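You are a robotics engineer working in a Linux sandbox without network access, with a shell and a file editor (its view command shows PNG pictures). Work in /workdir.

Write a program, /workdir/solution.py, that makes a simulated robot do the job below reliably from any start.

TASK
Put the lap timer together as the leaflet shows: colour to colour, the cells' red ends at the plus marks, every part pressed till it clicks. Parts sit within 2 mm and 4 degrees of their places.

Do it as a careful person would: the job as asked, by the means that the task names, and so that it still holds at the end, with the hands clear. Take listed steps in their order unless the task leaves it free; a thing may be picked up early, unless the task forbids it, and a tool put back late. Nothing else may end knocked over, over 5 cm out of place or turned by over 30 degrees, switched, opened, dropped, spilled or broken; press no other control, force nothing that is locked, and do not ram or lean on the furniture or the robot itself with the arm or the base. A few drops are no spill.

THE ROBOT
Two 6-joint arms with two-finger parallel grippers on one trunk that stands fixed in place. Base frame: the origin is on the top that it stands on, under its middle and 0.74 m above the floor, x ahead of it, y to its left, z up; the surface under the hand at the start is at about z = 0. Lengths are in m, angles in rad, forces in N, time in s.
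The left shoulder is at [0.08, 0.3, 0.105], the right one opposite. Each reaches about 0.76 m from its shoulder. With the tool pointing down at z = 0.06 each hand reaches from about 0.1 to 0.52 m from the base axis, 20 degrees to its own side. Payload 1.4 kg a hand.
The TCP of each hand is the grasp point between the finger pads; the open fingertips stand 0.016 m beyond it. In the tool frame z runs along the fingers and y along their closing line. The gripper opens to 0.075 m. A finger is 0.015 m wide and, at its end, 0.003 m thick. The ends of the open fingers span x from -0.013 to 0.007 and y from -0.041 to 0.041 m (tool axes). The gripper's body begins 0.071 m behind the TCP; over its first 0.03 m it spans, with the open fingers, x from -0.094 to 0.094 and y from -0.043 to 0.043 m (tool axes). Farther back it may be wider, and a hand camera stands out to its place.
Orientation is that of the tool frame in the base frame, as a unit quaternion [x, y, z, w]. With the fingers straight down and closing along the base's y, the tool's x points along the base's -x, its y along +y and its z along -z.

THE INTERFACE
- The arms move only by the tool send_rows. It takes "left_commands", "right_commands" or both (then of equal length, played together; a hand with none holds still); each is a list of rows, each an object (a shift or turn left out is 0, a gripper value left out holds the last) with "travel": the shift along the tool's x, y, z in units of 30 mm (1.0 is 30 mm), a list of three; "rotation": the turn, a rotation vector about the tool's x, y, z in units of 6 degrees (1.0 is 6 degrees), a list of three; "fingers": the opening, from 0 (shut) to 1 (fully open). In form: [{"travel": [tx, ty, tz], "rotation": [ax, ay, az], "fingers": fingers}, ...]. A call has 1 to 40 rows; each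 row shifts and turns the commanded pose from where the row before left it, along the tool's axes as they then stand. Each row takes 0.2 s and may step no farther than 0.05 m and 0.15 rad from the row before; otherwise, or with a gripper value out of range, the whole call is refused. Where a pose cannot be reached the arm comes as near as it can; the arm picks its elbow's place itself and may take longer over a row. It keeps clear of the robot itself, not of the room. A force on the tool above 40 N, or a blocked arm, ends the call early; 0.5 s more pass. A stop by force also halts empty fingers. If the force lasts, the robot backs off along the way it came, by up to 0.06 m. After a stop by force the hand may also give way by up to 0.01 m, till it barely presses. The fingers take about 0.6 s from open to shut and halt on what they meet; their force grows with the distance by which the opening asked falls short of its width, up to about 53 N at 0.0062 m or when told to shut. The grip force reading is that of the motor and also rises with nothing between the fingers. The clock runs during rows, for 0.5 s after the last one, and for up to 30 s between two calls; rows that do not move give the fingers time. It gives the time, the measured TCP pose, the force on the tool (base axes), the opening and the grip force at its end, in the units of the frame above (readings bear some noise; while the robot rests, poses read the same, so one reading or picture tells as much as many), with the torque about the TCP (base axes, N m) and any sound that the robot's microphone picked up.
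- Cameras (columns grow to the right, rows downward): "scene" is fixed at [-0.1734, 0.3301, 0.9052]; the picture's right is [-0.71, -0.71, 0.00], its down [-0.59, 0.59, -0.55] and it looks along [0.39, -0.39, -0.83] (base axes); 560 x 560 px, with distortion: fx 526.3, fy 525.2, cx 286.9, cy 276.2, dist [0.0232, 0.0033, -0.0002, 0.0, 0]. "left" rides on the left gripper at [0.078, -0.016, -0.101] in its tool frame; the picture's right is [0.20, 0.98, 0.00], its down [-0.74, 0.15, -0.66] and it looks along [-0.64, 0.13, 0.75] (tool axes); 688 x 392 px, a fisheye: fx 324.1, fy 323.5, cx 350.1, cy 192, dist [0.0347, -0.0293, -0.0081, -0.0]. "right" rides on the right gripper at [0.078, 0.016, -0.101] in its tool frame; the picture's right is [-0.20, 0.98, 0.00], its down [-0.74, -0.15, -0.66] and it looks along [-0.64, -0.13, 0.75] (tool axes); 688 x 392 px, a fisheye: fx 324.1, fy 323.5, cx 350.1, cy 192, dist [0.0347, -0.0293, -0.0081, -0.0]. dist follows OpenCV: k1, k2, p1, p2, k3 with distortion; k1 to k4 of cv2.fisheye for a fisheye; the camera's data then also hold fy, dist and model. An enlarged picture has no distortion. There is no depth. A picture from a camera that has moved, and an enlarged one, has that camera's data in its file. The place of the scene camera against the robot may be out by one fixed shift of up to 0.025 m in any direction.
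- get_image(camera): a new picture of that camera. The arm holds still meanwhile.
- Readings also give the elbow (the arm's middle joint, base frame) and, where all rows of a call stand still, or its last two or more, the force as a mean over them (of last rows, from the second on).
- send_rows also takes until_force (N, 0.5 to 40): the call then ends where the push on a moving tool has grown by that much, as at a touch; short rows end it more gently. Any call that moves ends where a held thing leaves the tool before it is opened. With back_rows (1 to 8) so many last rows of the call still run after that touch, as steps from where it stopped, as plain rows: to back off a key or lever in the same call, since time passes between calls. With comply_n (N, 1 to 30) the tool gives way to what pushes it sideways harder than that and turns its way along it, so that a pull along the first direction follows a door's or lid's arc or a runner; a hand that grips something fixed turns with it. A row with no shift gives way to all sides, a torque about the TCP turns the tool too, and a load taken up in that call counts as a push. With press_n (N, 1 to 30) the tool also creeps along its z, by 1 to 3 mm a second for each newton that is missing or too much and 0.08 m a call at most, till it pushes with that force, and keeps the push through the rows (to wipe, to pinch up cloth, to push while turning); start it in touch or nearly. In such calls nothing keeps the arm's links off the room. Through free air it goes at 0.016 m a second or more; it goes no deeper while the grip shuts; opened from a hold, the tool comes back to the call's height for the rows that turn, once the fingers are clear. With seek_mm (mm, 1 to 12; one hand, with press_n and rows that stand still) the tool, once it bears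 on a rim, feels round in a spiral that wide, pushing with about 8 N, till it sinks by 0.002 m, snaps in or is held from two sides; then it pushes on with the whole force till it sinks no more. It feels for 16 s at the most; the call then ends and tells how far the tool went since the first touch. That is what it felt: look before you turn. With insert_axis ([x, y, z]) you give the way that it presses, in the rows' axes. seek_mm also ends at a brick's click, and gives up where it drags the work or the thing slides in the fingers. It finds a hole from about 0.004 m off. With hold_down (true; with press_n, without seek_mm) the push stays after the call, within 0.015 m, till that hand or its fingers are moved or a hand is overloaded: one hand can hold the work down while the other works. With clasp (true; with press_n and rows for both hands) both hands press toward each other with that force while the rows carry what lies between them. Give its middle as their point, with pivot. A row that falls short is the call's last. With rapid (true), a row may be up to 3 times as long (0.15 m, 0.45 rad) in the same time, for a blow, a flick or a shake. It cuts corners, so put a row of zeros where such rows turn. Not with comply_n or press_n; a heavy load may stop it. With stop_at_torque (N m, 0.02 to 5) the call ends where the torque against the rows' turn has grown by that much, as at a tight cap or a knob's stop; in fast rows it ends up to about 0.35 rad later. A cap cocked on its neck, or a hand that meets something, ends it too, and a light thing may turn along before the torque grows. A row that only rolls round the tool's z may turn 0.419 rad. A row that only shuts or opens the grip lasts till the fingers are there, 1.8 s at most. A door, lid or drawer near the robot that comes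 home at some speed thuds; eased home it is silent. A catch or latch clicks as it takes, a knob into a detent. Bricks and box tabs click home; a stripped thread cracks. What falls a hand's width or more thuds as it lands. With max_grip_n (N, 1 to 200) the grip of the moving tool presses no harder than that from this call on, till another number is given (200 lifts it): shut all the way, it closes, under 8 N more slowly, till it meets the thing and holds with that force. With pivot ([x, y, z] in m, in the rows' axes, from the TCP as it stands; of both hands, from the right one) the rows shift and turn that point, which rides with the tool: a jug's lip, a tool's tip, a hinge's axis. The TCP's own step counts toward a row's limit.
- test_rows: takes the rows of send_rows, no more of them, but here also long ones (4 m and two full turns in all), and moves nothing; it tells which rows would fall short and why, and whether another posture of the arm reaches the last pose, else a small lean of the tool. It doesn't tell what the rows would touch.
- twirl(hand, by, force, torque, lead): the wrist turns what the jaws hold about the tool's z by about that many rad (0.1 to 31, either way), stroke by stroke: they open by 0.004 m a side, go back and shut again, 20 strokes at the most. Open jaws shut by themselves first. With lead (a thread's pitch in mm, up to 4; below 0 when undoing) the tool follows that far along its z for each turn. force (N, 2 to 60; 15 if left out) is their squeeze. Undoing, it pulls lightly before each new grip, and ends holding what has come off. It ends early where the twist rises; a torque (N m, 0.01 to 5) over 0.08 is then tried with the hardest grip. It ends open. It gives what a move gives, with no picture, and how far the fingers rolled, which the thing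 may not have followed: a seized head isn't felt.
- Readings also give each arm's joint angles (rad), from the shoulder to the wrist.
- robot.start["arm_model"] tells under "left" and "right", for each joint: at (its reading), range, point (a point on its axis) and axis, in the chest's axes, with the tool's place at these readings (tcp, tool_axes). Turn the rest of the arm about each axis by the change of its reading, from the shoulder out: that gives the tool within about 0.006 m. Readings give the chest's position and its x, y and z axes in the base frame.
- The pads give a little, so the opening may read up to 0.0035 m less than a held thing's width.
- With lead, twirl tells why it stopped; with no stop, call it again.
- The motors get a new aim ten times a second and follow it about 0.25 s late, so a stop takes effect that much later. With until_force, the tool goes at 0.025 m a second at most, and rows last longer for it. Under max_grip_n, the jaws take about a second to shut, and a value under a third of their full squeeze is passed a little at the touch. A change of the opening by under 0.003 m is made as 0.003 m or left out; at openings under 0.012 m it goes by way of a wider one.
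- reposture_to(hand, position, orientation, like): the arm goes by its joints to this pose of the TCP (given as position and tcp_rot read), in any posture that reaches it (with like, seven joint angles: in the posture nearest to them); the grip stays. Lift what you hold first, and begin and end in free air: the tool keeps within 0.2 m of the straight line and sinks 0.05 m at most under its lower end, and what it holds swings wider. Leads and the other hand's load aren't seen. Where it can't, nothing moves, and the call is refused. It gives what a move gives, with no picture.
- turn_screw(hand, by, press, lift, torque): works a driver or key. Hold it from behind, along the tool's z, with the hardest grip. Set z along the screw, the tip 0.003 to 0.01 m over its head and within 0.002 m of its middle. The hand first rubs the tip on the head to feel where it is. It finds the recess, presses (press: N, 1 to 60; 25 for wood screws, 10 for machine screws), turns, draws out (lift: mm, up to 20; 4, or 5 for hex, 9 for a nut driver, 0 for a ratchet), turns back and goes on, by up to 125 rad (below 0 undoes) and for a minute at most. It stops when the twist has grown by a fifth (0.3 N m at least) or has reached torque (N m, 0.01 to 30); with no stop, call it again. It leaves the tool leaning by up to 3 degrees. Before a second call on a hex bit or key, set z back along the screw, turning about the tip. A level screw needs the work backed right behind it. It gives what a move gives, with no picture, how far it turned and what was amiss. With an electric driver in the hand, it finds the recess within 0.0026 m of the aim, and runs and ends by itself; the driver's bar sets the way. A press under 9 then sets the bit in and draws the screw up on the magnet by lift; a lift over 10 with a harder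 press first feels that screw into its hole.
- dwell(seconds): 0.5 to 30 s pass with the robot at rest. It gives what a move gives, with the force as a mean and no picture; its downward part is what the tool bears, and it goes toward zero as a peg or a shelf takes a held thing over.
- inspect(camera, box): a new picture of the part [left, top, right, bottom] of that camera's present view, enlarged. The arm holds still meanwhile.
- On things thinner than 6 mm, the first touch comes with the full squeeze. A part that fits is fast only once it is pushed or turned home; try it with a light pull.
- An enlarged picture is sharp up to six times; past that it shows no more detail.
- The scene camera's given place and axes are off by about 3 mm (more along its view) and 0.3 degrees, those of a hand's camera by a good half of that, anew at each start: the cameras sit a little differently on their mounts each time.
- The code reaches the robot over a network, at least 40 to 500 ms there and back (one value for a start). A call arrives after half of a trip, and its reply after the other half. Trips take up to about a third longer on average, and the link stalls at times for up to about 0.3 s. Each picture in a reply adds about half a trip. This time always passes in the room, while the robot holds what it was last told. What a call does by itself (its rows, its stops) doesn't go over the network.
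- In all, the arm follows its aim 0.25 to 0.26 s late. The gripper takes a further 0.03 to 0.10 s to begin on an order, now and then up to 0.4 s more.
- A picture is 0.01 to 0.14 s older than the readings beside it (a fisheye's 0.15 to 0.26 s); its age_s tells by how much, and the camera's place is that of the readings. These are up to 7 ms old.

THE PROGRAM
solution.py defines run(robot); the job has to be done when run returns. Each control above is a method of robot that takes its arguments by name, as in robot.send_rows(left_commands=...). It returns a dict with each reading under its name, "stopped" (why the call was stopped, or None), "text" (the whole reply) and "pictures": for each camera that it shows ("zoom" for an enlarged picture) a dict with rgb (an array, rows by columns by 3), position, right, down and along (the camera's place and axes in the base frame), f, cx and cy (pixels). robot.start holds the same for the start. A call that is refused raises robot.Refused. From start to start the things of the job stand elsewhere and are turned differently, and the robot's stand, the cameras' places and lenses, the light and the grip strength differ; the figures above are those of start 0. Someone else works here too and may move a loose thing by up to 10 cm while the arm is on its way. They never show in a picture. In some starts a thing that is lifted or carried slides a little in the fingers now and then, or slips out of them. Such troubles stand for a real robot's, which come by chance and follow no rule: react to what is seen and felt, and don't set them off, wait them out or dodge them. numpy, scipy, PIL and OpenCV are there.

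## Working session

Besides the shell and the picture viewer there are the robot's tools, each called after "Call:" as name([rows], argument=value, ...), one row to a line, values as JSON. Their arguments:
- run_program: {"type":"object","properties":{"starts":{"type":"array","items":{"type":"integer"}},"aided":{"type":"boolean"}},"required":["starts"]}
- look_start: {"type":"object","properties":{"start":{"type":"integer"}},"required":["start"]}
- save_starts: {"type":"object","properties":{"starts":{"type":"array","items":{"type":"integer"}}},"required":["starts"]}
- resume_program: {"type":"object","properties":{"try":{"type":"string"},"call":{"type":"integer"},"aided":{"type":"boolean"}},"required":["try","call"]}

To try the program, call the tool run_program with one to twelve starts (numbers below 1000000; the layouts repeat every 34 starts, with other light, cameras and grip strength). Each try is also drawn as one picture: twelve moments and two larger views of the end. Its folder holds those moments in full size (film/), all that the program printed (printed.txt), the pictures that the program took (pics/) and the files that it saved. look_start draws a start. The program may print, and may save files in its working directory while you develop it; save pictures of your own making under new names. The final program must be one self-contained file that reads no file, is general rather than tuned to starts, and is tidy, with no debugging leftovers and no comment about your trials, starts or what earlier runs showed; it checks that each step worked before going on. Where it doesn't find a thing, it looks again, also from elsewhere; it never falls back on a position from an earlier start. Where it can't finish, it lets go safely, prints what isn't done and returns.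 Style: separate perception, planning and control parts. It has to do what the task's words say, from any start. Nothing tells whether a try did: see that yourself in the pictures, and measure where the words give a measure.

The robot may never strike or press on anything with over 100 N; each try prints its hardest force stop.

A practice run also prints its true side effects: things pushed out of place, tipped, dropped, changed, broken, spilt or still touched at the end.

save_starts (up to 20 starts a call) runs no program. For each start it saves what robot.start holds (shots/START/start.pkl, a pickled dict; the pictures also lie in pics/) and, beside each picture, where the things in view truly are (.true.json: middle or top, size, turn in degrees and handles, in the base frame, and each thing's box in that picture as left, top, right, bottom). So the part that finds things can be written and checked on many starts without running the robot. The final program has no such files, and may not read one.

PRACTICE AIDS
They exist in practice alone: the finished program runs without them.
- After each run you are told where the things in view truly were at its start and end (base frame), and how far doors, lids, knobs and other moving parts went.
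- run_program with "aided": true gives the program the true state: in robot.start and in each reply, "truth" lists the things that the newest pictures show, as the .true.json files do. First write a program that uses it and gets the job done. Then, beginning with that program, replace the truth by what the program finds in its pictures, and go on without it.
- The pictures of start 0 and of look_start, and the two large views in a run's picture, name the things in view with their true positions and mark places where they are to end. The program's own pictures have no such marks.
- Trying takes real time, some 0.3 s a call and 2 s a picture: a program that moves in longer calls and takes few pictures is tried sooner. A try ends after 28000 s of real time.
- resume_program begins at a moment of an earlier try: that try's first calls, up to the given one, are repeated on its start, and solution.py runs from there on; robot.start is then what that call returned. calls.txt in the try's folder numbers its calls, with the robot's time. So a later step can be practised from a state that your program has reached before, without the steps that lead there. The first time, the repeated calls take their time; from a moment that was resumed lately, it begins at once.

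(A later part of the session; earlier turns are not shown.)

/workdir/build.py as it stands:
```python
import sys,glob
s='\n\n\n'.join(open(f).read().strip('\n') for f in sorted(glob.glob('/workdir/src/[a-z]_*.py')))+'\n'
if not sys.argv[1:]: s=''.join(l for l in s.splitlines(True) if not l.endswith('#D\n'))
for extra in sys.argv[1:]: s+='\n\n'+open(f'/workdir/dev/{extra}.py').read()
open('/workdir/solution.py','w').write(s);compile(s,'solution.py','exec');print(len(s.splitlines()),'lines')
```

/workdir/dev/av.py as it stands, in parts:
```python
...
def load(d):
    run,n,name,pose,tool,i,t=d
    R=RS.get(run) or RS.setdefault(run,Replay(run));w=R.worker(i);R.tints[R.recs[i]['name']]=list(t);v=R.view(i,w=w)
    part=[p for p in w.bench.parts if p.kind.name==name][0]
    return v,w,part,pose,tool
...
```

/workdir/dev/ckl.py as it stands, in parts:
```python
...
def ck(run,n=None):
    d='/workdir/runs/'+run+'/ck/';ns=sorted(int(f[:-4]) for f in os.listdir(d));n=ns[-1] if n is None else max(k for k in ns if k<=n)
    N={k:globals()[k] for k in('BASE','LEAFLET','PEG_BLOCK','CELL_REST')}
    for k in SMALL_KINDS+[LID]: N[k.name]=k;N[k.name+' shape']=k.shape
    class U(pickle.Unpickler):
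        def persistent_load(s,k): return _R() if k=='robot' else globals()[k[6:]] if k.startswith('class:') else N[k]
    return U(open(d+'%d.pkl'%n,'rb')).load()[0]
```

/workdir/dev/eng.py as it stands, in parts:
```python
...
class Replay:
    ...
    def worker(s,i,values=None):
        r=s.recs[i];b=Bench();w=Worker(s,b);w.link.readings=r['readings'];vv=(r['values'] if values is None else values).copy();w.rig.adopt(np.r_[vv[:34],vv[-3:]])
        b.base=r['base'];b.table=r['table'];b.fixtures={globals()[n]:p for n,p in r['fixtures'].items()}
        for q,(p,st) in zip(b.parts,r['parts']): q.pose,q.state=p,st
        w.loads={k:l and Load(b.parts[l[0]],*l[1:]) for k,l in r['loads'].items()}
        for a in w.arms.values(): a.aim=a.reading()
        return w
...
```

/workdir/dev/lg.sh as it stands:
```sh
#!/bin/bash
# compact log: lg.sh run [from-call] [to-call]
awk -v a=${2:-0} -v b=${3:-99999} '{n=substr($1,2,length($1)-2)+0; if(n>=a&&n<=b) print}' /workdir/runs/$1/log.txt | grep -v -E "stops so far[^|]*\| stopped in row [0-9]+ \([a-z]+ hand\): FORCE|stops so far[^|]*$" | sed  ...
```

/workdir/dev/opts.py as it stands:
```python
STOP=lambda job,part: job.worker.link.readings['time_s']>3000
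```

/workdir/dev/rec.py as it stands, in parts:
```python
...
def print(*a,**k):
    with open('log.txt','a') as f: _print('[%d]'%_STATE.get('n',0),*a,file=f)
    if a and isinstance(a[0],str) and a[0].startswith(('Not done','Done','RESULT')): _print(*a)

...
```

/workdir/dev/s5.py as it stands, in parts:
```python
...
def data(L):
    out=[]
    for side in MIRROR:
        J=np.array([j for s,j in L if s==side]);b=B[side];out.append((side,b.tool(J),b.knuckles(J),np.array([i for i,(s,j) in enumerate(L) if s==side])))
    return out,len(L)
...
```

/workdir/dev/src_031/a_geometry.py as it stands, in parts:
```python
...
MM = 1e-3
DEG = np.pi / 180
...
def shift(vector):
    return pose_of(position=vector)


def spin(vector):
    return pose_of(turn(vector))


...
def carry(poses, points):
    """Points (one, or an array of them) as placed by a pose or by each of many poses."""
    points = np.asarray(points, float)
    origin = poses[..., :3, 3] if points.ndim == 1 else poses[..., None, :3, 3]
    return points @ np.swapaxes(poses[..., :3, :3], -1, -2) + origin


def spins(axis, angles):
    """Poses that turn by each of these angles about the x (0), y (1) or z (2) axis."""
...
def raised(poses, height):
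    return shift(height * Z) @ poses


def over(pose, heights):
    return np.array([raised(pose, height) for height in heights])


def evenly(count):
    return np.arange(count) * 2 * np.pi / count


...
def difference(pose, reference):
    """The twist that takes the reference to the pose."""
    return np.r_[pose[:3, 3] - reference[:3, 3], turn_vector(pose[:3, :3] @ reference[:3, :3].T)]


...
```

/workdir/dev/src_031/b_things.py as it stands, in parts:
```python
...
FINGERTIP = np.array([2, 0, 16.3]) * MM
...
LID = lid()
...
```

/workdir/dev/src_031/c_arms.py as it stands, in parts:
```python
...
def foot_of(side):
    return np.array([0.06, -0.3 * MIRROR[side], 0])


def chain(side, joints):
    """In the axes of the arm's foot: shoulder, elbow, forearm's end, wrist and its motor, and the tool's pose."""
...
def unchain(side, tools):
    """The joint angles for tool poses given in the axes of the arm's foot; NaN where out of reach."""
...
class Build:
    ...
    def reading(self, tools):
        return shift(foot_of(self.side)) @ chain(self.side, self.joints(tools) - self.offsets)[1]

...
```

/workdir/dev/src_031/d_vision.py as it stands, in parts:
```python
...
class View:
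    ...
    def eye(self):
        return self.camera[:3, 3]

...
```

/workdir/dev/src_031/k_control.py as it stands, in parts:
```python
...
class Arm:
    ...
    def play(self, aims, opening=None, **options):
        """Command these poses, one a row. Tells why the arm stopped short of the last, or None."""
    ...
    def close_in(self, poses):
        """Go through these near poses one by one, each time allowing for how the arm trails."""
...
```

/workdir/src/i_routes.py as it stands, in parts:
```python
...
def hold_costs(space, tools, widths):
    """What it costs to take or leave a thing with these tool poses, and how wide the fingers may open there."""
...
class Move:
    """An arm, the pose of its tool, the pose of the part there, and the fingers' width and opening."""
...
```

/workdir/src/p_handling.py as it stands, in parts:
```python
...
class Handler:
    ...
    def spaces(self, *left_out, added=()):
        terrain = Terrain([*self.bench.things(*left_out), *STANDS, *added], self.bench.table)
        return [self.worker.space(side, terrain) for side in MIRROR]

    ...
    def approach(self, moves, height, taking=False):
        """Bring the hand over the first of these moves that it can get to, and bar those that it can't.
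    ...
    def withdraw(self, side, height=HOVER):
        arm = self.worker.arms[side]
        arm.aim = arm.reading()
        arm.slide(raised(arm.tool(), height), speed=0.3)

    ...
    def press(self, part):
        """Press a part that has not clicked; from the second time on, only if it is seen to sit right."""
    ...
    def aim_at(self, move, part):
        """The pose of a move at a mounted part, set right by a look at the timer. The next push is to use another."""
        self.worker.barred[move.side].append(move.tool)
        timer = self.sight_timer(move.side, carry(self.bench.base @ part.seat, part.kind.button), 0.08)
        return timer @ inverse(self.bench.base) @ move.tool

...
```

```bash
cd /workdir && W=150 dev/lg.sh 032_start114 600 680 | grep -v "get_image\|inspect\|test_rows" | head -70; echo ------; W=150 dev/lg.sh 032_start117 596 660 | grep -v "get_image\|inspect\|test_rows" | head -60
```

```text
[601] == red aerial loose t 1250 cpu 199
[605] examine red aerial [524, 534, 525, -492, -515, -517] q0.84 f0.96 [0.4 -3. -1.4 -0.2 0.4 -0.]
[605] take red aerial left cost 0.2 tool [0.314 0.1 0.066] [0.282 0.003 -0.96] w 0.018 0.032
[613] sank [0.1 0.2 0.8 -0.1 0.2 0.2] width 0.0166
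[615] in hand 601 601 q0.87 f0.95 [0.6 -0.5 0.1 -0.4 -0.2 -0.1]
[615] == red aerial held t 1270 cpu 202
[619] seat red aerial left cost 0.1 tool [0.337 -0. 0.113] [0.282 -0.007 -0.959] w 0.018 0.032
[620] in hand 532 532 q0.76 f0.91 [0.6 1.2 0.2 0. -0.2 0.]
[621] timer 0.91 412 [0. 0.1 0.1 0.3 -0.1 0.1] [0.1 0.17 0.33 0.32 0.2 0.06]
[621] off by [1.3 -0.8 -0.1 -0.6 0.3 0.]
[625] above [0.6 1.2 12.5 0.3 -0.2 -0.2]
[626] touch [0.8 2.2 10.4 0.5 -0.4 -0.2] False
[628] send_rows: the left tool went since the first touch: [0.0002, -0.0002, -0.0002]
[628] seek [0.9 1. -1.5 0.5 -1.4 -0.1] False
[629] send_rows: heard: snap, pop | stopped in row 4 (left hand): FORCE
[629] press 10 [2.7 2.2 -0.5 0.6 -3.3 0.] True
[630] press 16 [6.8 3.5 -1.5 1.1 -5.7 0.] True
[638] timer 0.88 513 [0.4 1.8 1.2 0.3 -0.2 0.2] [0.1 0.17 0.42 0.34 0.19 0.07]
[647] regrip [-0.3 -0.1 3. -0.1 0.1 0.1] 0.0164
[648] press 10 [1.8 -1.1 2.5 -0.4 -0.7 0.1] False
[649] press 16 [5.7 -2.7 1.1 -0.8 -3.3 0.2] False
[650] send_rows: heard: pop | stopped in row 5 (right hand): FORCE
[650] press 22 [9.4 -3.4 0.9 -1.3 -6.1 0.5] False
[658] timer 0.94 589 [0.3 0.9 1.5 0.3 0. -0.6] [0.1 0.13 0.19 0.16 0.16 0.06]
[667] regrip [0.2 -0.4 3.5 -0.1 -0.2 -0.] 0.0162
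[668] press 10 [2.8 1.3 4.6 0.1 -1.9 0.1] False
[669] press 16 [7.1 3. 2. 0.5 -3.7 0.2] False
[675] timer 0.93 503 [1.4 0.1 1.6 -0. 0.2 -0.5] [0.12 0.13 0.3 0.24 0.2 0.08]
------
[597] == yellow aerial loose t 1077 cpu 221
[601] examine yellow aerial [93, 387, 369, -283, -330, -324, -242] q0.72 f0.85 [4.5 -5.1 -1.4 -0.2 -0.8 0.1]
[601] take yellow aerial left cost 0.4 tool [0.271 0.388 0.066] [0.287 -0.008 -0.958] w 0.018 0.032
[609] sank [-0.4 -0.7 -0.3 -0.1 -0.1 0.1] width 0.0166
[611] in hand 490 490 q0.75 f0.90 [-0.3 -1.6 -0.6 0.7 -0.3 0.2]
[611] == yellow aerial held t 1095 cpu 224
[615] seat yellow aerial left cost 0.2 tool [0.341 0.152 0.112] [0.284 0.013 -0.959] w 0.018 0.032
[616] in hand 260 260 q0.51 f0.77 [1. 0.6 0.1 -0.3 -0.1 -0.1]
[617] timer 0.93 567 [0.7 0.5 0.3 0.1 -0.5 0.3] [0.07 0.07 0.15 0.14 0.13 0.05]
[617] off by [0.1 -1.4 0.9 -0.6 0.5 -0.]
[621] above [-0.3 0.4 12.3 -0.3 -0.3 -0.1]
[622] touch [0.3 0.7 0.3 0. -0.8 -0.1] False
[623] press 10 [0.2 0.7 0.3 0. -0.8 -0.1] False
[624] send_rows: heard: snap, pop | stopped in row 4 (left hand): FORCE
[624] press 16 [1.8 1.7 0.2 0.5 -1.4 0.2] True
[625] send_rows: heard: pop | stopped in row 6 (left hand): FORCE
[625] press 22 [9. 5.9 -1.1 2.4 -5. 0.2] True
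[631] timer 0.96 695 [0.8 0.7 1.1 0. -0.4 -0.2] [0.08 0.07 0.17 0.15 0.14 0.05]
[640] regrip [0.1 -0.7 1.9 0.3 -0.3 -0.] 0.0163
[641] press 10 [1.9 0.7 2.5 1.1 -1.6 -0.1] False
[642] send_rows: heard: snap | stopped in row 5 (left hand): FORCE
[642] press 16 [1.8 0.7 -0.3 1.3 -2.5 -0.3] True
[643] press 22 [1.7 0.5 -0.4 1.6 -2.9 -0.5] True
[649] timer 0.97 624 [-0.1 0.4 1.6 -0. -0.2 -0.1] [0.16 0.09 0.25 0.12 0.18 0.08]
[658] regrip [-0.4 -0.4 0.6 -0.1 0.2 0.1] 0.0161
[659] press 10 [-1.3 -0.6 0.7 -0.1 -0. 0.] False
[660] press 16 [-0.9 -0.3 0.6 -0.2 -0.3 0.] False
```

```bash
cd /workdir && cat dev/xj.py dev/x_common.py | head -150; ls runs/032_start114/ck | sort -n | tr '\n' ' '; echo; ls runs/032_start117/ck | sort -n | tr '\n' ' '
```

```text
_adv=Job.advance
def _advance(self,part):
    checkpoint(self,self.worker.link.robot);_STATE['tag']=part.kind.name+' '+part.state
    print('==',part.kind.name,part.state,'t %.0f cpu %.0f'%(self.worker.link.readings['time_s'],_time.process_time()))
    if STOP(self,part): raise KeyboardInterrupt
    return _adv(self,part)
Job.advance=_advance
_take_in=Survey.take_in
def _ti(self,view,*k):
    a=set(self.bench.missing());r=_take_in(self,view,*k);b=set(self.bench.missing())
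    if a!=b: print('   found',[(p.kind.name,(carry(p.pose,p.kind.shape.middle)*1e3).round().tolist()) for p in a-b],'lost',[p.kind.name for p in b-a])
    return r
Survey.take_in=_ti
STOP=lambda job,part: False
RESUME=None;PATCH=lambda job:None
if _os.path.exists('/workdir/dev/opts.py'): exec(open('/workdir/dev/opts.py').read())
def run(robot):
    import traceback
    try:
        if RESUME: job=restore(RESUME,robot);PATCH(job)
        else:
            save_start(robot);job=Job(robot);job.survey.begin()
        try: job.assemble()
        except Trouble as t: print('RESULT gave up',t)
        job.leave()
    except KeyboardInterrupt: pass
    except Exception: print('RESULT crash',traceback.format_exc()[-1500:])
    print('RESULT',[p.kind.name for p in job.bench.parts if p.state!='seated'],'troubles',sum(p.troubles for p in job.bench.parts),'cpu %.0f'%_time.process_time())
exec(open('/workdir/dev/rec.py').read())
np.set_printoptions(suppress=True,linewidth=160,precision=3)
def tpose(t): return flat_pose(*t['centre'][:2],t['yaw']*DEG)
def tfind(name):
    return [t for t in _STATE['last'].get('truth') or [] if t['name']==name]
95.pkl 108.pkl 114.pkl 128.pkl 134.pkl 148.pkl 167.pkl 182.pkl 189.pkl 203.pkl 218.pkl 234.pkl 240.pkl 254.pkl 268.pkl 282.pkl 288.pkl 302.pkl 308.pkl 322.pkl 335.pkl 351.pkl 368.pkl 382.pkl 398.pkl 414.pkl 420.pkl 434.pkl 450.pkl 466.pkl 485.pkl 501.pkl 507.pkl 523.pkl 530.pkl 544.pkl 559.pkl 573.pkl 579.pkl 595.pkl 601.pkl 615.pkl 747.pkl 763.pkl 768.pkl 787.pkl 794.pkl 809.pkl 896.pkl 912.pkl 918.pkl 934.pkl 1109.pkl 1125.pkl 
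88.pkl 103.pkl 109.pkl 123.pkl 139.pkl 153.pkl 159.pkl 173.pkl 179.pkl 193.pkl 207.pkl 221.pkl 227.pkl 241.pkl 247.pkl 261.pkl 277.pkl 291.pkl 297.pkl 311.pkl 317.pkl 331.pkl 345.pkl 359.pkl 364.pkl 370.pkl 384.pkl 400.pkl 415.pkl 431.pkl 447.pkl 450.pkl 454.pkl 467.pkl 480.pkl 496.pkl 502.pkl 516.pkl 535.pkl 551.pkl 557.pkl 571.pkl 574.pkl 578.pkl 591.pkl 597.pkl 611.pkl 699.pkl 713.pkl 719.pkl 733.pkl 739.pkl 753.pkl 769.pkl 783.pkl 789.pkl 803.pkl 810.pkl 824.pkl 911.pkl 925.pkl 931.pkl 945.pkl 1119.pkl 1133.pkl 
```

```bash
cd /workdir && cat dev/rec.py | head -70; sed -n 626,631p runs/032_start114/calls.txt | cut -c1-400; grep -E "^\[(629|630|648|649|650)\]" runs/032_start114/log.txt | cut -c1-600; ls runs/032_start114
```

```text
# executed in the namespace of the program: records views, prints calls
import pickle as _pk,time as _time,os as _os,json as _json
_LOG=[];_STATE={}
import re as _re,builtins as _b
_print=_b.print
def print(*a,**k):
    with open('log.txt','a') as f: _print('[%d]'%_STATE.get('n',0),*a,file=f)
    if a and isinstance(a[0],str) and a[0].startswith(('Not done','Done','RESULT')): _print(*a)

def _clean(r): return {k:v for k,v in r.items() if k not in('pictures','truth','arm_model','text')}
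def _shp(s):
    return s
_call=Link.call
def _rec_call(self,control,**a):
    r=_call(self,control,**a);_STATE['n']=_STATE.get('n',0)+1;_STATE['last']=r
    extra=[l for l in r['text'].splitlines() if not l.startswith(('time_s','left_','right_','chest','left joints','right joints','truth','every row','head pan','stops so far','{','[',' ')) and control not in('inspect','get_image')]
    extra=[e.replace('the force on the tool changed by as much as was asked','FORCE').split('; the commanded pose now')[0] for e in extra];extra=[e for e in extra if not (e.endswith('FORCE') and len(extra)==1)]
    if extra: print('   %s: %s'%(control,' | '.join(_re.sub(r'(, \d+){3,}','..',e)[:200] for e in extra[:4])))
    return r
Link.call=_rec_call
_view=Worker.view
def _rec_view(self,name,middle,radius):
    v=_view(self,name,middle,radius);r=_STATE['last'];p=r['pictures']['zoom']
    v.n=_STATE['n']
    rec=dict(n=v.n,name=name,p={k:x for k,x in p.items() if k!='rgb'},readings=_clean(self.link.readings),values=self.rig.values.copy(),truth=r.get('truth'),middle=np.array(middle),radius=radius,
      tag=_STATE.get('tag'),base=self.bench.base,table=self.bench.table,fixtures={n:self.bench.fixtures[globals()[n]] for n in('LEAFLET','PEG_BLOCK','CELL_REST') if globals()[n] in self.bench.fixtures},
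      parts=[(q.pose,q.state) for q in self.bench.parts],loads={s:l and (self.bench.parts.index(l.part),l.in_hand,l.width) for s,l in self.loads.items()})
    with open('views.pkl','ab') as f: _pk.dump(rec,f)
    return v
Worker.view=_rec_view
def save_start(robot):
    _pk.dump({k:v for k,v in robot.start.items()},open('start.pkl','wb'))

_NAMED={}
def _named():
    if not _NAMED:
        for n in('BASE','LEAFLET','PEG_BLOCK','CELL_REST'): _NAMED[n]=globals()[n]
        for k in SMALL_KINDS+[LID]: _NAMED[k.name]=k;_NAMED[k.name+' shape']=k.shape
    return _NAMED
def checkpoint(job,robot):
    ids={id(v):k for k,v in _named().items()};ids[id(robot)]='robot'
    class P(_pk.Pickler):
        def persistent_id(s,o): return ids.get(id(o)) or ('class:'+o.__name__ if isinstance(o,type) and globals().get(o.__name__) is o and o.__module__==Bench.__module__ else None)
    _os.makedirs('ck',exist_ok=True)
    with open('ck/%d.pkl'%_STATE['n'],'wb') as f: P(f).dump((job,_pk.load(open('start.pkl','rb'))))
def restore(path,robot):
    class U(_pk.Unpickler):
        def persistent_load(s,k): return robot if k=='robot' else globals()[k[6:]] if k.startswith('class:') else _named()[k]
    job,start=U(open(path,'rb')).load();_pk.dump(start,open('start.pkl','wb'));_STATE['n']=int(_os.path.basename(path)[:-4]);return job
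626 1292.5 s send_rows
627 1292.9 s inspect
628 1311.3 s send_rows
629 1312.9 s send_rows
630 1314.8 s send_rows
631 1316.0 s send_rows
[629]    send_rows: heard: snap, pop | stopped in row 4 (left hand): FORCE
[629]    press 10 [ 2.7  2.2 -0.5  0.6 -3.3  0. ] True
[630]    press 16 [ 6.8  3.5 -1.5  1.1 -5.7  0. ] True
[648]    press 10 [ 1.8 -1.1  2.5 -0.4 -0.7  0.1] False
[649]    press 16 [ 5.7 -2.7  1.1 -0.8 -3.3  0.2] False
[650]    send_rows: heard: pop | stopped in row 5 (right hand): FORCE
[650]    press 22 [ 9.4 -3.4  0.9 -1.3 -6.1  0.5] False
calls.txt
ck
film
film.png
log.txt
pics
printed.txt
solution.py
start.pkl
views.pkl
```

```bash
cd /workdir && cat dev/ckl.py; cat > dev/k1.py <<'E'
exec(open('/workdir/dev/ckl.py').read())
import glob,os
rows=[]
for run in ('032_start114','032_start117','032_start105','032_start121'):
  for f in sorted(glob.glob(f'/workdir/runs/{run}/ck/*.pkl')):
    job=ck(run,int(os.path.basename(f)[:-4]))
    r=job.worker.link.readings
    for side,arm in job.worker.arms.items():
        if job.worker.loads[side]: continue
        foot=shift(-foot_of(side))
        q=unchain(side,foot@arm.reading());qa=unchain(side,foot@arm.aim)
        T=chain(side,q)[1]
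        J=np.array([difference(chain(side,q+1e-5*e)[1],T)/1e-5 for e in np.eye(6)]).T
        w=np.r_[r[side+'_ft_force'],r[side+'_wrist_torque']]
        rows.append(np.r_[qa-q,J.T@w])
R=np.array(rows);R=R[np.isfinite(R).all(1)]
print(len(R))
for i in range(6):
    x,y=R[:,i],R[:,6+i];m=np.abs(x)>1e-6
    A=np.c_[x[m],np.ones(m.sum())];c=np.linalg.lstsq(A,y[m],rcond=None)[0]
    print(i,m.sum(),c.round(2),'corr %.2f'%np.corrcoef(x[m],y[m])[0,1],'sd dq %.4f'%x[m].std(),'sd tau %.2f'%y[m].std())
E
python dev/k1.py
```

```text
# load a checkpoint offline: job=ck(run,n)
exec(open('/workdir/dev/eng.py').read())
exec(open('/workdir/src/z_job.py').read())
class _R: pass
def ck(run,n=None):
    d='/workdir/runs/'+run+'/ck/';ns=sorted(int(f[:-4]) for f in os.listdir(d));n=ns[-1] if n is None else max(k for k in ns if k<=n)
    N={k:globals()[k] for k in('BASE','LEAFLET','PEG_BLOCK','CELL_REST')}
    for k in SMALL_KINDS+[LID]: N[k.name]=k;N[k.name+' shape']=k.shape
    class U(pickle.Unpickler):
        def persistent_load(s,k): return _R() if k=='robot' else globals()[k[6:]] if k.startswith('class:') else N[k]
    return U(open(d+'%d.pkl'%n,'rb')).load()[0]
405
0 405 [-0.04  0.  ] corr -0.01 sd dq 0.0169 sd tau 0.13
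1 405 [0.14 0.04] corr 0.00 sd dq 0.0049 sd tau 0.15
2 405 [0.22 0.05] corr 0.01 sd dq 0.0062 sd tau 0.22
3 405 [-0.15  0.01] corr -0.01 sd dq 0.0063 sd tau 0.15
4 402 [ 0.09 -0.  ] corr 0.02 sd dq 0.0150 sd tau 0.09
5 405 [-0.11  0.  ] corr -0.03 sd dq 0.0092 sd tau 0.03
```

```bash
cd /workdir && for d in runs/031_* runs/032_*; do echo $(basename $d) pops $(grep -c "heard.*pop" $d/log.txt) regrips $(grep -c regrip $d/log.txt) prods $(grep -c "prod touch" $d/log.txt); done; grep -n "def difference" -A12 src/a_geometry.py;  grep -n "def nudged" -A8 src/a_geometry.py; grep -n "def over" -A8 src/a_geometry.py
```

```text
031_start64 pops 0 regrips 0 prods 1
031_start67 pops 3 regrips 0 prods 2
031_start74 pops 0 regrips 0 prods 0
031_start93 pops 0 regrips 0 prods 0
032_start104 pops 2 regrips 1 prods 0
032_start105 pops 1 regrips 0 prods 2
032_start106 pops 0 regrips 0 prods 0
032_start107 pops 0 regrips 0 prods 0
032_start111 pops 0 regrips 0 prods 1
032_start114 pops 12 regrips 18 prods 1
032_start116 pops 3 regrips 0 prods 0
032_start117 pops 10 regrips 16 prods 1
032_start121 pops 1 regrips 0 prods 0
032_start125 pops 1 regrips 0 prods 1
117:def difference(pose, reference):
118-    """The twist that takes the reference to the pose."""
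119-    return np.r_[pose[:3, 3] - reference[:3, 3], turn_vector(pose[:3, :3] @ reference[:3, :3].T)]
120-
121-
122-def turn_between(a, b):
123-    """The least turn, as a vector, that takes direction a to direction b."""
124-    axis = np.cross(a, b)
125-    return unit(axis) * np.arctan2(length(axis), np.dot(a, b))
126-
127-
128-def angle_between(a, b):
129-    return length(turn_between(a, b))
112:def nudged(pose, twist):
113-    """The pose shifted by twist[:3] and turned about its own origin by twist[3:] (outer axes)."""
114-    return pose_of(turn(twist[3:]) @ pose[:3, :3], pose[:3, 3] + twist[:3])
115-
116-
117-def difference(pose, reference):
118-    """The twist that takes the reference to the pose."""
119-    return np.r_[pose[:3, 3] - reference[:3, 3], turn_vector(pose[:3, :3] @ reference[:3, :3].T)]
120-
87:def over(pose, heights):
88-    return np.array([raised(pose, height) for height in heights])
89-
90-
91-def evenly(count):
92-    return np.arange(count) * 2 * np.pi / count
93-
94-
95-def spaced(low, high, step):
```

```bash
cd /workdir && cat src/m_worker.py | sed -n 1,153p; W=100 dev/lg.sh 032_start114 520 600 | grep "==" 
```

```text
# ======================================================================================
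# Moving about and looking
# ======================================================================================

def lens_box(picture, local):
    """The box in a camera's own picture that holds points given in the camera's axes."""
    radius = np.maximum(np.hypot(local[:, 0], local[:, 1]), 1e-9)
    angle = np.minimum(np.arctan2(radius, local[:, 2]), 1.2)
    reach = picture["f"] * (angle if picture["model"] == "fisheye" else np.tan(angle))
    pixels = local[:, :2] * (reach / radius)[:, None] + (picture["cx"], picture["cy"])
    size = np.array(picture["rgb"].shape[1::-1])
    middle = np.clip((pixels.min(0) + pixels.max(0)) / 2, 20, size - 20)
    half = np.maximum(np.ptp(pixels, axis=0) / 2, size[0] / 12)
    return np.r_[np.maximum(middle - half, 0), np.minimum(middle + half, size)].astype(int).tolist()


class Load:
    """A part in a hand: its pose in the tool's axes, and the width by which it is held."""

    def __init__(self, part, in_hand, width):
        self.part, self.in_hand, self.width = part, in_hand, width
        self.sure, self.tries = True, 0  # whether it was made out at the last look; how often it was to be seated


class Worker:
    """Both arms and all cameras. One arm works at a time, while the other rests."""

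    def __init__(self, robot, bench):
        self.link, self.rig, self.bench = Link(robot), Rig(robot.start), bench
        self.arms = {side: Arm(self.link, self.rig, side) for side in MIRROR}
        self.lenses = robot.start["pictures"]
        self.tints = {name: [] for name in self.lenses}
        self.loads = dict.fromkeys(MIRROR)
        self.barred = {side: [] for side in MIRROR}  # tool poses that have proved out of reach

    def space(self, side, terrain=None):
        """The room that an arm has while the other one rests."""
        other = self.arms["left" if side == "right" else "right"]
        terrain = terrain or Terrain(self.bench.things() + STANDS, self.bench.table)
        bars = [(start, end, radius + 0.008) for start, end, radius in arm_bars(other.build, RESTING)]
        return Space(self.arms[side].build, terrain, POST + bars, self.barred[side])

    def load_probes(self, side):
        load = self.loads[side]
        return load and carry(load.in_hand, shape_probes(load.part.kind.shape))

    def rest(self, sides=MIRROR):
        for side in sides:
            if np.abs(self.arms[side].joints() - RESTING).max() > 0.15:
                self.travel(side, RESTING)

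    def go(self, side, joints, opening=None):
        """Bring an arm to a posture by a free way."""
        self.rest(set(MIRROR) - {side})
        self.travel(side, joints, opening)

    def travel(self, side, joints, opening=None):
        """The fingers are narrowed to the opening before the arm sets off, or widened once it is there."""
        arm, load = self.arms[side], self.loads[side]
        if opening is not None and opening < arm.opening:
            arm.fingers(opening)
        width = load.width if load else round(arm.opening, 3)
        paths = self.space(side).paths(arm.joints(), joints, width, self.load_probes(side))
        path = next(filter(arm.can_follow, itertools.islice(paths, 6)), None)
        if path is None:
            raise NoWay(f"no free way for the {side} arm")
        arm.follow(path, 0.7 if load else 1.0)
        if opening is not None and opening > arm.opening:
            arm.fingers(opening)

    def view(self, name, middle, radius):
        """An enlarged picture of a ball of this radius."""
        lens = self.lenses[name]
        camera = (self.rig.camera(name, camera_pose(lens)) if name == "scene"
                  else self.arms[name].tool() @ self.rig.mounts[name])
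        centre = carry(inverse(camera), middle)
        ring = spins(2, evenly(8))[:, :3, 0] @ frame_from(centre, X + 0.1 * Y).T
        picture = self.link.call("inspect", camera=name, box=lens_box(lens, centre + radius * ring))["pictures"]["zoom"]
        return View(picture, self.rig.camera(name, camera_pose(picture)), self.tints[name], self.own_parts(name))

    def own_parts(self, name):
        """The robot's parts, as they stand in a camera's way."""
        bars, things = list(POST), list(PLATES)
        for side, arm in self.arms.items():
            bars += arm_bars(arm.build, arm.joints())[:2 if side == name else None]
            if side == name:
                load = self.loads[side]
                things.append((gripper_shape(load.width if load else round(arm.width(), 3)), arm.tool()))
        return things + [bar(*entry) for entry in bars]

    def shares_in_view(self, side, tools, points):
        """For each pose of the tool, the share of the points that its camera sees past the fingers and their load."""
        mount, load = self.rig.mounts[side], self.loads[side]
        rays = unit(carry(inverse(tools), points).reshape(-1, 3) - mount[:3, 3])
        slopes = rays @ mount[:3, :3]
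        seen = (np.abs(slopes[:, :2]) < slopes[:, 2:] * (1.3, 0.62)).all(1)
        for shape, pose in ((gripper_shape(load.width), np.eye(4)), (load.part.kind.shape, load.in_hand)):
            seen &= np.isinf(shape.cast(carry(inverse(pose), mount[:3, 3]), rays @ pose[:3, :3])[0])
        return seen.reshape(len(tools), -1).mean(1)

    def vantages(self, side, target, distance):
        space = self.space(side)
        screens = [bar(*entry) for entry in zip(*space.bars)] + list(self.bench.fixtures.items())
        return space.viewpoints(self.rig.mounts[side], target, distance, screens)

    def face(self, target, distance, sides=MIRROR, shun=()):
        """Bring a hand's camera over a point, best along another line of sight than those to shun; tells which."""
        options = []
        for side in sides:
            joints, sights, costs = self.vantages(side, target, distance)
            costs = costs + 0.15 * np.abs(joints - self.arms[side].joints()).sum(1)
            for sight in shun:
                costs += 3 * np.exp((sights @ sight - 1) / 0.1)
            options += [(costs[i], side, joints[i]) for i in np.argsort(costs)[:40:8]]
        for _, side, joints in sorted(options, key=lambda option: option[0]):
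            try:
                self.go(side, joints, None if self.loads[side] else FULL_OPENING)
                return side
            except NoWay:
                continue
        raise NoWay("no camera can be brought there")

    def sight_base(self, name):
        """Look at the base and learn from it where the camera truly is; False if it isn't made out."""
        base, fresh = self.bench.base, self.rig.sighted(name) < 2
        view = self.view(name, base[:3, 3], 0.17 if fresh else 0.14)
        guesses = slide_onto(view, BASE, base, (0.15 if fresh else 0.05) * view.f)
        fit = max((Fit([view], BASE, guess, stiffness(30, 8), reach=24, count=700) for guess in guesses),
                  key=lambda fit: fit.quality)
        if fit.quality < 0.55 or fit.count < 150:
            return False
        self.rig.learn(name, view, fit)
        self.bench.base = self.rig.base
        return True

    def calibrate(self, side):
        """Look at the base from postures that differ as much as may be."""
        taken = []
        while self.rig.sighted(side) < 6:
            joints, _, costs = self.vantages(side, self.bench.base[:3, 3], 0.27 if len(taken) < 2 else 0.2)
            if len(taken) > 14 or not len(joints):
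                raise Trouble(f"the {side} camera can't make out the base")
            if taken:
                distances = np.linalg.norm((joints[:, None] - taken) * [2, 1.5, 1.5, 1, 1, 0.7], axis=2)
                costs = costs - 1.5 * np.minimum(distances.min(1), 1.6)
            taken.append(joints[np.argmin(costs)])
            try:
                self.go(side, taken[-1], FULL_OPENING)
            except NoWay:
                continue
            self.sight_base(side)
[523] == green aerial held t 1100 cpu 183
[530] == green aerial loose t 1120 cpu 185
[544] == green aerial held t 1140 cpu 187
[559] == red aerial loose t 1163 cpu 189
[573] == red aerial held t 1186 cpu 193
[579] == red aerial loose t 1202 cpu 194
[595] == red aerial held t 1232 cpu 198
```

```bash
cd /workdir && cat > dev/opts.py <<'E'
STOP=lambda job,part: job.worker.link.readings['time_s']>3000
RESUME='/workdir/runs/032_start114/ck/530.pkl'
def PATCH(job):
    self=job.handler;part=[p for p in job.bench.parts if p.kind is LID][0];data=[]
    point, above = carry(self.bench.base @ part.seat, part.kind.button), 3 * MM
    for want_side,yaw,lean in (('left',0,12),('left',90,12),('left',270,-12),('right',0,12),('right',90,0),('right',45,-12)):
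        try:
            tool = shift(point + above * Z) @ spin(np.pi * X) @ spins(2,yaw*DEG+np.pi) @ spins(1,lean*DEG) @ shift(-FINGERTIP)
            move = self.approach([Move(want_side, tool, part.pose, 0, 0, 0)], 0.03)
            arm, goal = self.worker.arms[move.side], raised(self.aim_at(move, part), -above)
            arm.close_in(over(goal, (0.02, 0.012, 0.006)))
            start=arm.aim.copy()
            for d in range(4,30,3):
                st=arm.play([raised(start,-d*MM)]*4)
                r=arm.link.readings
                data.append((want_side,arm.aim.copy(),arm.reading(),np.r_[r[want_side+'_ft_force'],r[want_side+'_wrist_torque']],d))
                _print(want_side,yaw,lean,d,(difference(arm.reading(),start)/np.repeat([MM,DEG],3)).round(1),data[-1][3])
                if st or r[want_side+'_ft_force'][2]>20: break
            self.withdraw(move.side)
        except Trouble as t: _print('no',t)
    _pk.dump(data,open('/workdir/dev/press.pkl','wb')) if False else _pk.dump(data,open('press.pkl','wb'))
    raise KeyboardInterrupt
E
python build.py x_common xj
```

```text
2697 lines
```

Call:
resume_program(try="032_start114", call=530)

```text
start 114: the program ran to its end; ended at 1144 s after 14 calls; force stops 0; side effects: none; picture: runs/033_start114/film.png
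truly, at the start (base frame, m): red receiver middle [0.153, 0.117, 0.011], turned -147.0 degrees; yellow receiver middle [0.297, 0.272, 0.011], turned -13.0 degrees; green receiver middle [0.45, 0.124, 0.011], turned -26.0 degrees; blue receiver middle [0.424, -0.08, 0.011], turned -97.0 degrees; purple cell middle [0.139, -0.149, 0.009], turned -17.0 degrees; purple cell middle [0.296, -0.256, 0.013], turned -77.0 degrees; processor module middle [0.156, -0.018, 0.014], turned 106.0 degrees; grey timer lid middle [0.489, -0.419, 0.024], turned 57.0 degrees; red stub aerial middle [0.264, 0.091, 0.008], turned 86.0 degrees; yellow stub aerial middle [0.313, 0.238, 0.008], turned -170.0 degrees; green stub aerial middle [0.396, 0.044, 0.008], turned 68.0 degrees; blue stub aerial middle [0.156, 0.078, 0.008], turned 131.0 degrees; orange menu knob middle [0.257, -0.341, 0.008], turned -70.0 degrees; peg block middle [0.384, 0.197, 0.011], turned -88.0 degrees; cell rest middle [0.272, -0.261, 0.004], turned -77.0 degrees; timer base middle [0.3, -0.07, 0.016], turned -90.0 degrees
truly, at the end (base frame, m): red receiver middle [0.334, 0.002, 0.037], turned -89.0 degrees; yellow receiver middle [0.334, -0.046, 0.037], turned -89.0 degrees; green receiver middle [0.334, -0.094, 0.037], turned -91.0 degrees; blue receiver middle [0.334, -0.142, 0.037], turned -90.0 degrees; processor module middle [0.266, -0.07, 0.036], turned -90.0 degrees; grey timer lid middle [0.3, -0.07, 0.037], turned -90.0 degrees; red stub aerial middle [0.264, 0.091, 0.008], turned 87.0 degrees; yellow stub aerial middle [0.22, 0.117, 0.008], turned -90.0 degrees; green stub aerial middle [0.439, -0.077, 0.033], turned -165.0 degrees; blue stub aerial middle [0.156, 0.078, 0.008], turned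 131.0 degrees; orange menu knob middle [0.257, -0.341, 0.008], turned -70.0 degrees; timer base middle [0.3, -0.07, 0.016], turned -90.0 degrees; cell rest middle [0.272, -0.261, 0.004], turned -77.0 degrees; peg block middle [0.384, 0.197, 0.011], turned -88.0 degrees; leaflet middle [0.605, -0.033, 0.133], turned -91.0 degrees
no the hand can't be brought there
no the hand can't be brought there
no the hand can't be brought there
no the hand can't be brought there
no the hand can't be brought there
right 45 -12 4 [ 0.2 -1.3 -2.1 -0.3  0.   0.2] [-1.2  -0.2   1.    0.02  0.01  0.  ]
right 45 -12 7 [-0.1 -0.9 -5.4 -0.2 -0.   0.2] [ 0.4  -0.4   2.1  -0.02  0.03 -0.01]
right 45 -12 10 [-0.2 -1.2 -5.9 -0.2 -0.   0.2] [ 0.4  -0.1   8.1  -0.03  0.04  0.  ]
right 45 -12 13 [-0.9 -1.5 -6.4 -0.  -0.3  0.2] [ 0.4   0.6  15.3   0.01  0.05  0.02]
right 45 -12 16 [-0.8 -1.4 -7.1  0.1 -0.3  0.1] [-1.1  -2.2  21.1  -0.02  0.08 -0.02]
RESULT ['red aerial', 'yellow aerial', 'green aerial', 'blue aerial', 'knob'] troubles 0 cpu 3
```

```bash
cd /workdir && cat > dev/opts.py <<'E'
STOP=lambda job,part: job.worker.link.readings['time_s']>3000
RESUME='/workdir/runs/032_start114/ck/530.pkl'
def PATCH(job):
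    self=job.handler;part=[p for p in job.bench.parts if p.kind is LID][0];data=[]
    point, above = carry(self.bench.base @ part.seat, part.kind.button), 3 * MM
    frames = (spins(2, evenly(24))[:, None] @ spins(1, np.array([-16, 16]) * DEG)).reshape(-1, 4, 4)
    tools = shift(point + above * Z) @ spin(np.pi * X) @ frames @ shift(-FINGERTIP)
    for a,space in enumerate(self.spaces()):
      side=space.side;self.worker.barred[side].clear()
      ok=np.flatnonzero(hold_costs(space, tools, np.zeros(len(tools)))[0]<3)
      _print(side,ok)
      for t in ok[np.linspace(0,len(ok)-1,4).round().astype(int)]:
        try:
            move = self.approach([Move(side, tools[t], part.pose, 0, 0, 0)], 0.03)
            arm, goal = self.worker.arms[move.side], raised(self.aim_at(move, part), -above)
            arm.close_in(over(goal, (0.02, 0.012, 0.006)))
            start=arm.aim.copy();r0=arm.reading()
            for d in range(4,36,4):
                st=arm.play([raised(start,-d*MM)]*4)
                r=arm.link.readings
                data.append((side,arm.aim.copy(),arm.reading(),np.r_[r[side+'_ft_force'],r[side+'_wrist_torque']],d))
                if st or r[side+'_ft_force'][2]>17: break
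            _print(side,t,d,(difference(arm.reading(),r0)/np.repeat([MM,DEG],3)).round(1),data[-1][3])
            self.withdraw(move.side)
        except Trouble as t: _print('no',t)
    _pk.dump(data,open('press.pkl','wb'))
    raise KeyboardInterrupt
E
python build.py x_common xj
```

```text
2697 lines
```

Call:
resume_program(try="032_start114", call=530)

```text
start 114: the program ran to its end; ended at 1322 s after 115 calls; force stops 0; side effects: none; picture: runs/034_start114/film.png
truly, at the start (base frame, m): red receiver middle [0.153, 0.117, 0.011], turned -147.0 degrees; yellow receiver middle [0.297, 0.272, 0.011], turned -13.0 degrees; green receiver middle [0.45, 0.124, 0.011], turned -26.0 degrees; blue receiver middle [0.424, -0.08, 0.011], turned -97.0 degrees; purple cell middle [0.139, -0.149, 0.009], turned -17.0 degrees; purple cell middle [0.296, -0.256, 0.013], turned -77.0 degrees; processor module middle [0.156, -0.018, 0.014], turned 106.0 degrees; grey timer lid middle [0.489, -0.419, 0.024], turned 57.0 degrees; red stub aerial middle [0.264, 0.091, 0.008], turned 86.0 degrees; yellow stub aerial middle [0.313, 0.238, 0.008], turned -170.0 degrees; green stub aerial middle [0.396, 0.044, 0.008], turned 68.0 degrees; blue stub aerial middle [0.156, 0.078, 0.008], turned 131.0 degrees; orange menu knob middle [0.257, -0.341, 0.008], turned -70.0 degrees; peg block middle [0.384, 0.197, 0.011], turned -88.0 degrees; cell rest middle [0.272, -0.261, 0.004], turned -77.0 degrees; timer base middle [0.3, -0.07, 0.016], turned -90.0 degrees
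truly, at the end (base frame, m): red receiver middle [0.334, 0.002, 0.037], turned -89.0 degrees; yellow receiver middle [0.334, -0.046, 0.037], turned -89.0 degrees; green receiver middle [0.334, -0.094, 0.037], turned -91.0 degrees; blue receiver middle [0.334, -0.142, 0.037], turned -90.0 degrees; processor module middle [0.266, -0.07, 0.036], turned -90.0 degrees; grey timer lid middle [0.3, -0.07, 0.037], turned -90.0 degrees; red stub aerial middle [0.264, 0.091, 0.008], turned 87.0 degrees; yellow stub aerial middle [0.22, 0.117, 0.008], turned -90.0 degrees; green stub aerial middle [0.439, -0.077, 0.033], turned -165.0 degrees; blue stub aerial middle [0.156, 0.078, 0.008], turned 131.0 degrees; orange menu knob middle [0.257, -0.341, 0.008], turned -70.0 degrees; timer base middle [0.3, -0.07, 0.016], turned -90.0 degrees; cell rest middle [0.272, -0.261, 0.004], turned -77.0 degrees; leaflet middle [0.605, -0.033, 0.133], turned -91.0 degrees; peg block middle [0.384, 0.197, 0.011], turned -88.0 degrees
left [ 1 17 19 24 26 28 30 32 34 36 38 40 47]
left 1 24 [ 0.6  2.3 -9.3  0.1 -2.1  0.1] [-10.7    1.5   22.7    0.05   0.21   0.01]
left 26 20 [-0.7 -0.1 -9.4 -0.6 -0.4  0. ] [-0.5   1.   19.1   0.06  0.06  0.  ]
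left 34 20 [ -1.2   1.4 -10.5  -0.3  -0.2  -0.1] [-0.4   1.1  18.8   0.11 -0.01 -0.02]
left 47 24 [ 1.   1.3 -8.3  0.2 -2.2  0.1] [-9.3  -2.1  21.    0.    0.19 -0.03]
right [ 3  4  5  6  7  8  9 10 12 14 16 18 20 22 24 26 28 29 30 31 32 33 35]
right 3 16 [-0.4 -0.7 -7.7 -0.3 -0.7  0.1] [-8.7  1.4 20.6  0.   0.2  0. ]
right 10 16 [-0.4 -0.1 -8.4  0.5 -0.5 -0.1] [-1.8  -1.2  23.5  -0.12  0.07  0.03]
right 26 16 [-1.  -0.1 -8.2  0.4 -0.4  0.1] [-1.5  -1.6  22.5  -0.05  0.1   0.01]
right 35 16 [-0.9  1.2 -8.   1.2  0.7 -0.2] [ 1.   -8.6  20.5  -0.24 -0.04 -0.05]
RESULT ['red aerial', 'yellow aerial', 'green aerial', 'blue aerial', 'knob'] troubles 0 cpu 8
```

```bash
cd /workdir && cat > dev/k2.py <<'E'
exec(open('/workdir/dev/ckl.py').read())
D=pickle.load(open('/workdir/runs/034_start114/press.pkl','rb'))+pickle.load(open('/workdir/runs/033_start114/press.pkl','rb'))
rows=[]
for side,aim,rd,w,d in D:
    foot=shift(-foot_of(side))
    q=unchain(side,foot@rd);qa=unchain(side,foot@aim)
    T=chain(side,q)[1]
    J=np.array([difference(chain(side,q+1e-5*e)[1],T)/1e-5 for e in np.eye(6)]).T
    rows.append(np.r_[qa-q,-J.T@w,d])
R=np.array(rows)
np.set_printoptions(precision=3,suppress=True,linewidth=160)
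for i in range(6):
    x,y=R[:,i],R[:,6+i]
    A=np.c_[y,np.ones(len(y))];c=np.linalg.lstsq(A,x,rcond=None)[0]
    print(i,'K %.1f'%(1/c[0]),'off %.4f'%c[1],'corr %.2f'%np.corrcoef(x,y)[0,1],'sd dq %.4f'%x.std(),'sd tau %.2f'%y.std())
print(R[:12])
E
python dev/k2.py
```

```text
0 K 338.8 off 0.0005 corr 0.82 sd dq 0.0042 sd tau 1.17
1 K 468.1 off -0.0004 corr 0.86 sd dq 0.0069 sd tau 2.76
2 K 400.1 off 0.0030 corr 0.63 sd dq 0.0073 sd tau 1.84
3 K 70.2 off -0.0158 corr 0.32 sd dq 0.0096 sd tau 0.21
4 K 19.6 off 0.0009 corr 0.81 sd dq 0.0129 sd tau 0.21
5 K 24.2 off 0.0021 corr 0.29 sd dq 0.0054 sd tau 0.04
[[-0.002 -0.005  0.005 -0.005 -0.001  0.009  0.054  0.201  0.4    0.238 -0.067  0.044  4.   ]
 [-0.001 -0.004  0.008 -0.011 -0.006  0.008 -0.886  1.975  1.335  0.122 -0.059  0.054  8.   ]
 [-0.006 -0.002  0.015 -0.021 -0.018  0.004 -0.689  3.574  2.219  0.049 -0.445  0.069 12.   ]
 [-0.008  0.005  0.013 -0.022 -0.024  0.005 -1.385  5.26   3.068 -0.108 -0.54  -0.032 16.   ]
 [-0.008  0.011  0.017 -0.027 -0.025  0.004 -2.693  6.744  4.066  0.014 -0.357  0.005 20.   ]
 [-0.012  0.017  0.016 -0.028 -0.037  0.001 -3.643  9.109  5.252 -0.156 -0.448 -0.038 24.   ]
 [ 0.003  0.005 -0.008  0.001  0.004 -0.004  0.183  0.071  0.036  0.01  -0.063  0.009  4.   ]
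 [ 0.003  0.004  0.001 -0.005  0.006 -0.004 -0.233  1.827  1.487  0.407  0.085 -0.047  8.   ]
 [ 0.002  0.009  0.004 -0.009  0.004 -0.004 -0.076  4.151  2.763  0.242  0.029 -0.033 12.   ]
 [ 0.003  0.017  0.005 -0.013  0.003 -0.005 -0.464  6.003  3.86   0.228  0.174 -0.014 16.   ]
 [ 0.003  0.023  0.007 -0.016  0.004 -0.005  0.053  7.95   4.964  0.15  -0.066  0.032 20.   ]
 [-0.001 -0.    -0.001 -0.001  0.002  0.007  0.098 -0.198  0.043  0.147 -0.04  -0.002  4.   ]]
```

```bash
cd /workdir && cat >> dev/k2.py <<'E'
tr=np.cumsum(R[:,12]==4)
for i in range(6):
    x,y=R[:,i].copy(),R[:,6+i].copy();m=R[:,12]>4
    for t in set(tr): k=(tr==t)&m;x[k]-=x[k].mean();y[k]-=y[k].mean()
    x,y=x[m],y[m]
    print(i,'K %.1f %.1f'%((x@y)/(x@x),(y@y)/(x@y)),'corr %.2f'%np.corrcoef(x,y)[0,1],'sd dq %.4f'%x.std(),'sd tau %.2f'%y.std())
E
python dev/k2.py | tail -6
```

```text
0 K 294.5 418.2 corr 0.84 sd dq 0.0021 sd tau 0.74
1 K 354.4 388.8 corr 0.95 sd dq 0.0061 sd tau 2.28
2 K 253.2 429.4 corr 0.77 sd dq 0.0046 sd tau 1.51
3 K 8.4 78.8 corr 0.33 sd dq 0.0071 sd tau 0.18
4 K 10.2 33.9 corr 0.55 sd dq 0.0061 sd tau 0.11
5 K 4.3 56.7 corr 0.28 sd dq 0.0022 sd tau 0.03
```

```bash
cd /workdir && cat > dev/k3.py <<'E'
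exec(open('/workdir/dev/ckl.py').read())
D=pickle.load(open('/workdir/runs/034_start114/press.pkl','rb'))
np.set_printoptions(precision=3,suppress=True,linewidth=160)
S=[]
for side,aim,rd,w,d in D:
    foot=shift(-foot_of(side))
    q=unchain(side,foot@rd);qa=unchain(side,foot@aim)
    T=chain(side,q)[1]@shift(FINGERTIP)
    J=np.array([difference(chain(side,q+1e-5*e)[1]@shift(FINGERTIP),T)/1e-5 for e in np.eye(6)]).T
    if d==4:S.append([])
    S[-1].append((qa-q,J,w))
for K3 in (10,15,20,30,45,70,120):
  for K4 in (10,20,40):
    K=np.array([350,350,350,K3,K4,K4]);res=[];fe=[]
    for s in S:
        dq,J,w=s[-1];w=w-0*s[0][2]
        A=-(J[:3].T/K[:,None]);F=np.linalg.lstsq(A,dq,rcond=None)[0]
        res.append(A@F-dq);fe.append(F-w[:3])
    print(K3,K4,'res %.4f'%np.sqrt(np.mean(np.square(res))),'force err',np.sqrt(np.mean(np.square(fe),0)))
for s in S:
    dq,J,w=s[-1];print(dq,J[2],w[:3])
E
python dev/k3.py
```

```text
10 10 res 0.0045 force err [1.412 1.123 3.474]
10 20 res 0.0041 force err [1.452 1.125 3.039]
10 40 res 0.0042 force err [2.503 1.657 2.728]
15 10 res 0.0050 force err [1.652 1.466 3.367]
15 20 res 0.0044 force err [1.599 1.53  2.907]
15 40 res 0.0043 force err [2.478 2.013 2.625]
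20 10 res 0.0056 force err [1.876 1.781 3.288]
20 20 res 0.0046 force err [1.792 1.923 2.794]
20 40 res 0.0045 force err [2.504 2.386 2.54 ]
30 10 res 0.0066 force err [2.216 2.272 3.193]
30 20 res 0.0052 force err [2.231 2.647 2.62 ]
30 40 res 0.0048 force err [2.691 3.142 2.425]
45 10 res 0.0078 force err [2.447 2.672 3.137]
45 20 res 0.0060 force err [2.842 3.535 2.474]
45 40 res 0.0052 force err [3.184 4.228 2.384]
70 10 res 0.0091 force err [2.401 2.814 3.131]
70 20 res 0.0073 force err [3.506 4.467 2.399]
70 40 res 0.0060 force err [4.154 5.779 2.556]
120 10 res 0.0102 force err [1.972 2.546 3.24 ]
120 20 res 0.0089 force err [3.777 4.945 2.375]
120 40 res 0.0074 force err [5.577 7.723 3.031]
[-0.012  0.017  0.016 -0.028 -0.037  0.001] [ 0.    -0.415 -0.299 -0.05   0.093 -0.001] [-10.7   1.5  22.7]
[ 0.003  0.023  0.007 -0.016  0.004 -0.005] [ 0.    -0.424 -0.281 -0.029  0.005  0.001] [-0.5  1.  19.1]
[-0.002  0.017  0.013 -0.021  0.003  0.007] [ 0.    -0.426 -0.285 -0.032 -0.001 -0.001] [-0.4  1.1 18.8]
[-0.009  0.017  0.022 -0.036 -0.036 -0.001] [ 0.    -0.414 -0.268 -0.018  0.101 -0.001] [-9.3 -2.1 21. ]
[-0.004  0.013  0.019 -0.029 -0.014  0.007] [ 0.    -0.304 -0.284 -0.041  0.096 -0.002] [-8.7  1.4 20.6]
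[ 0.004  0.016  0.017 -0.024  0.005 -0.004] [ 0.    -0.319 -0.278 -0.029 -0.001 -0.003] [-1.8 -1.2 23.5]
[-0.003  0.02   0.006 -0.015 -0.006 -0.007] [ 0.    -0.32  -0.277 -0.028  0.01   0.002] [-1.5 -1.6 22.5]
[ 0.008  0.013  0.018 -0.026  0.025  0.006] [ 0.    -0.304 -0.28  -0.037 -0.092  0.002] [ 1.  -8.6 20.5]
```

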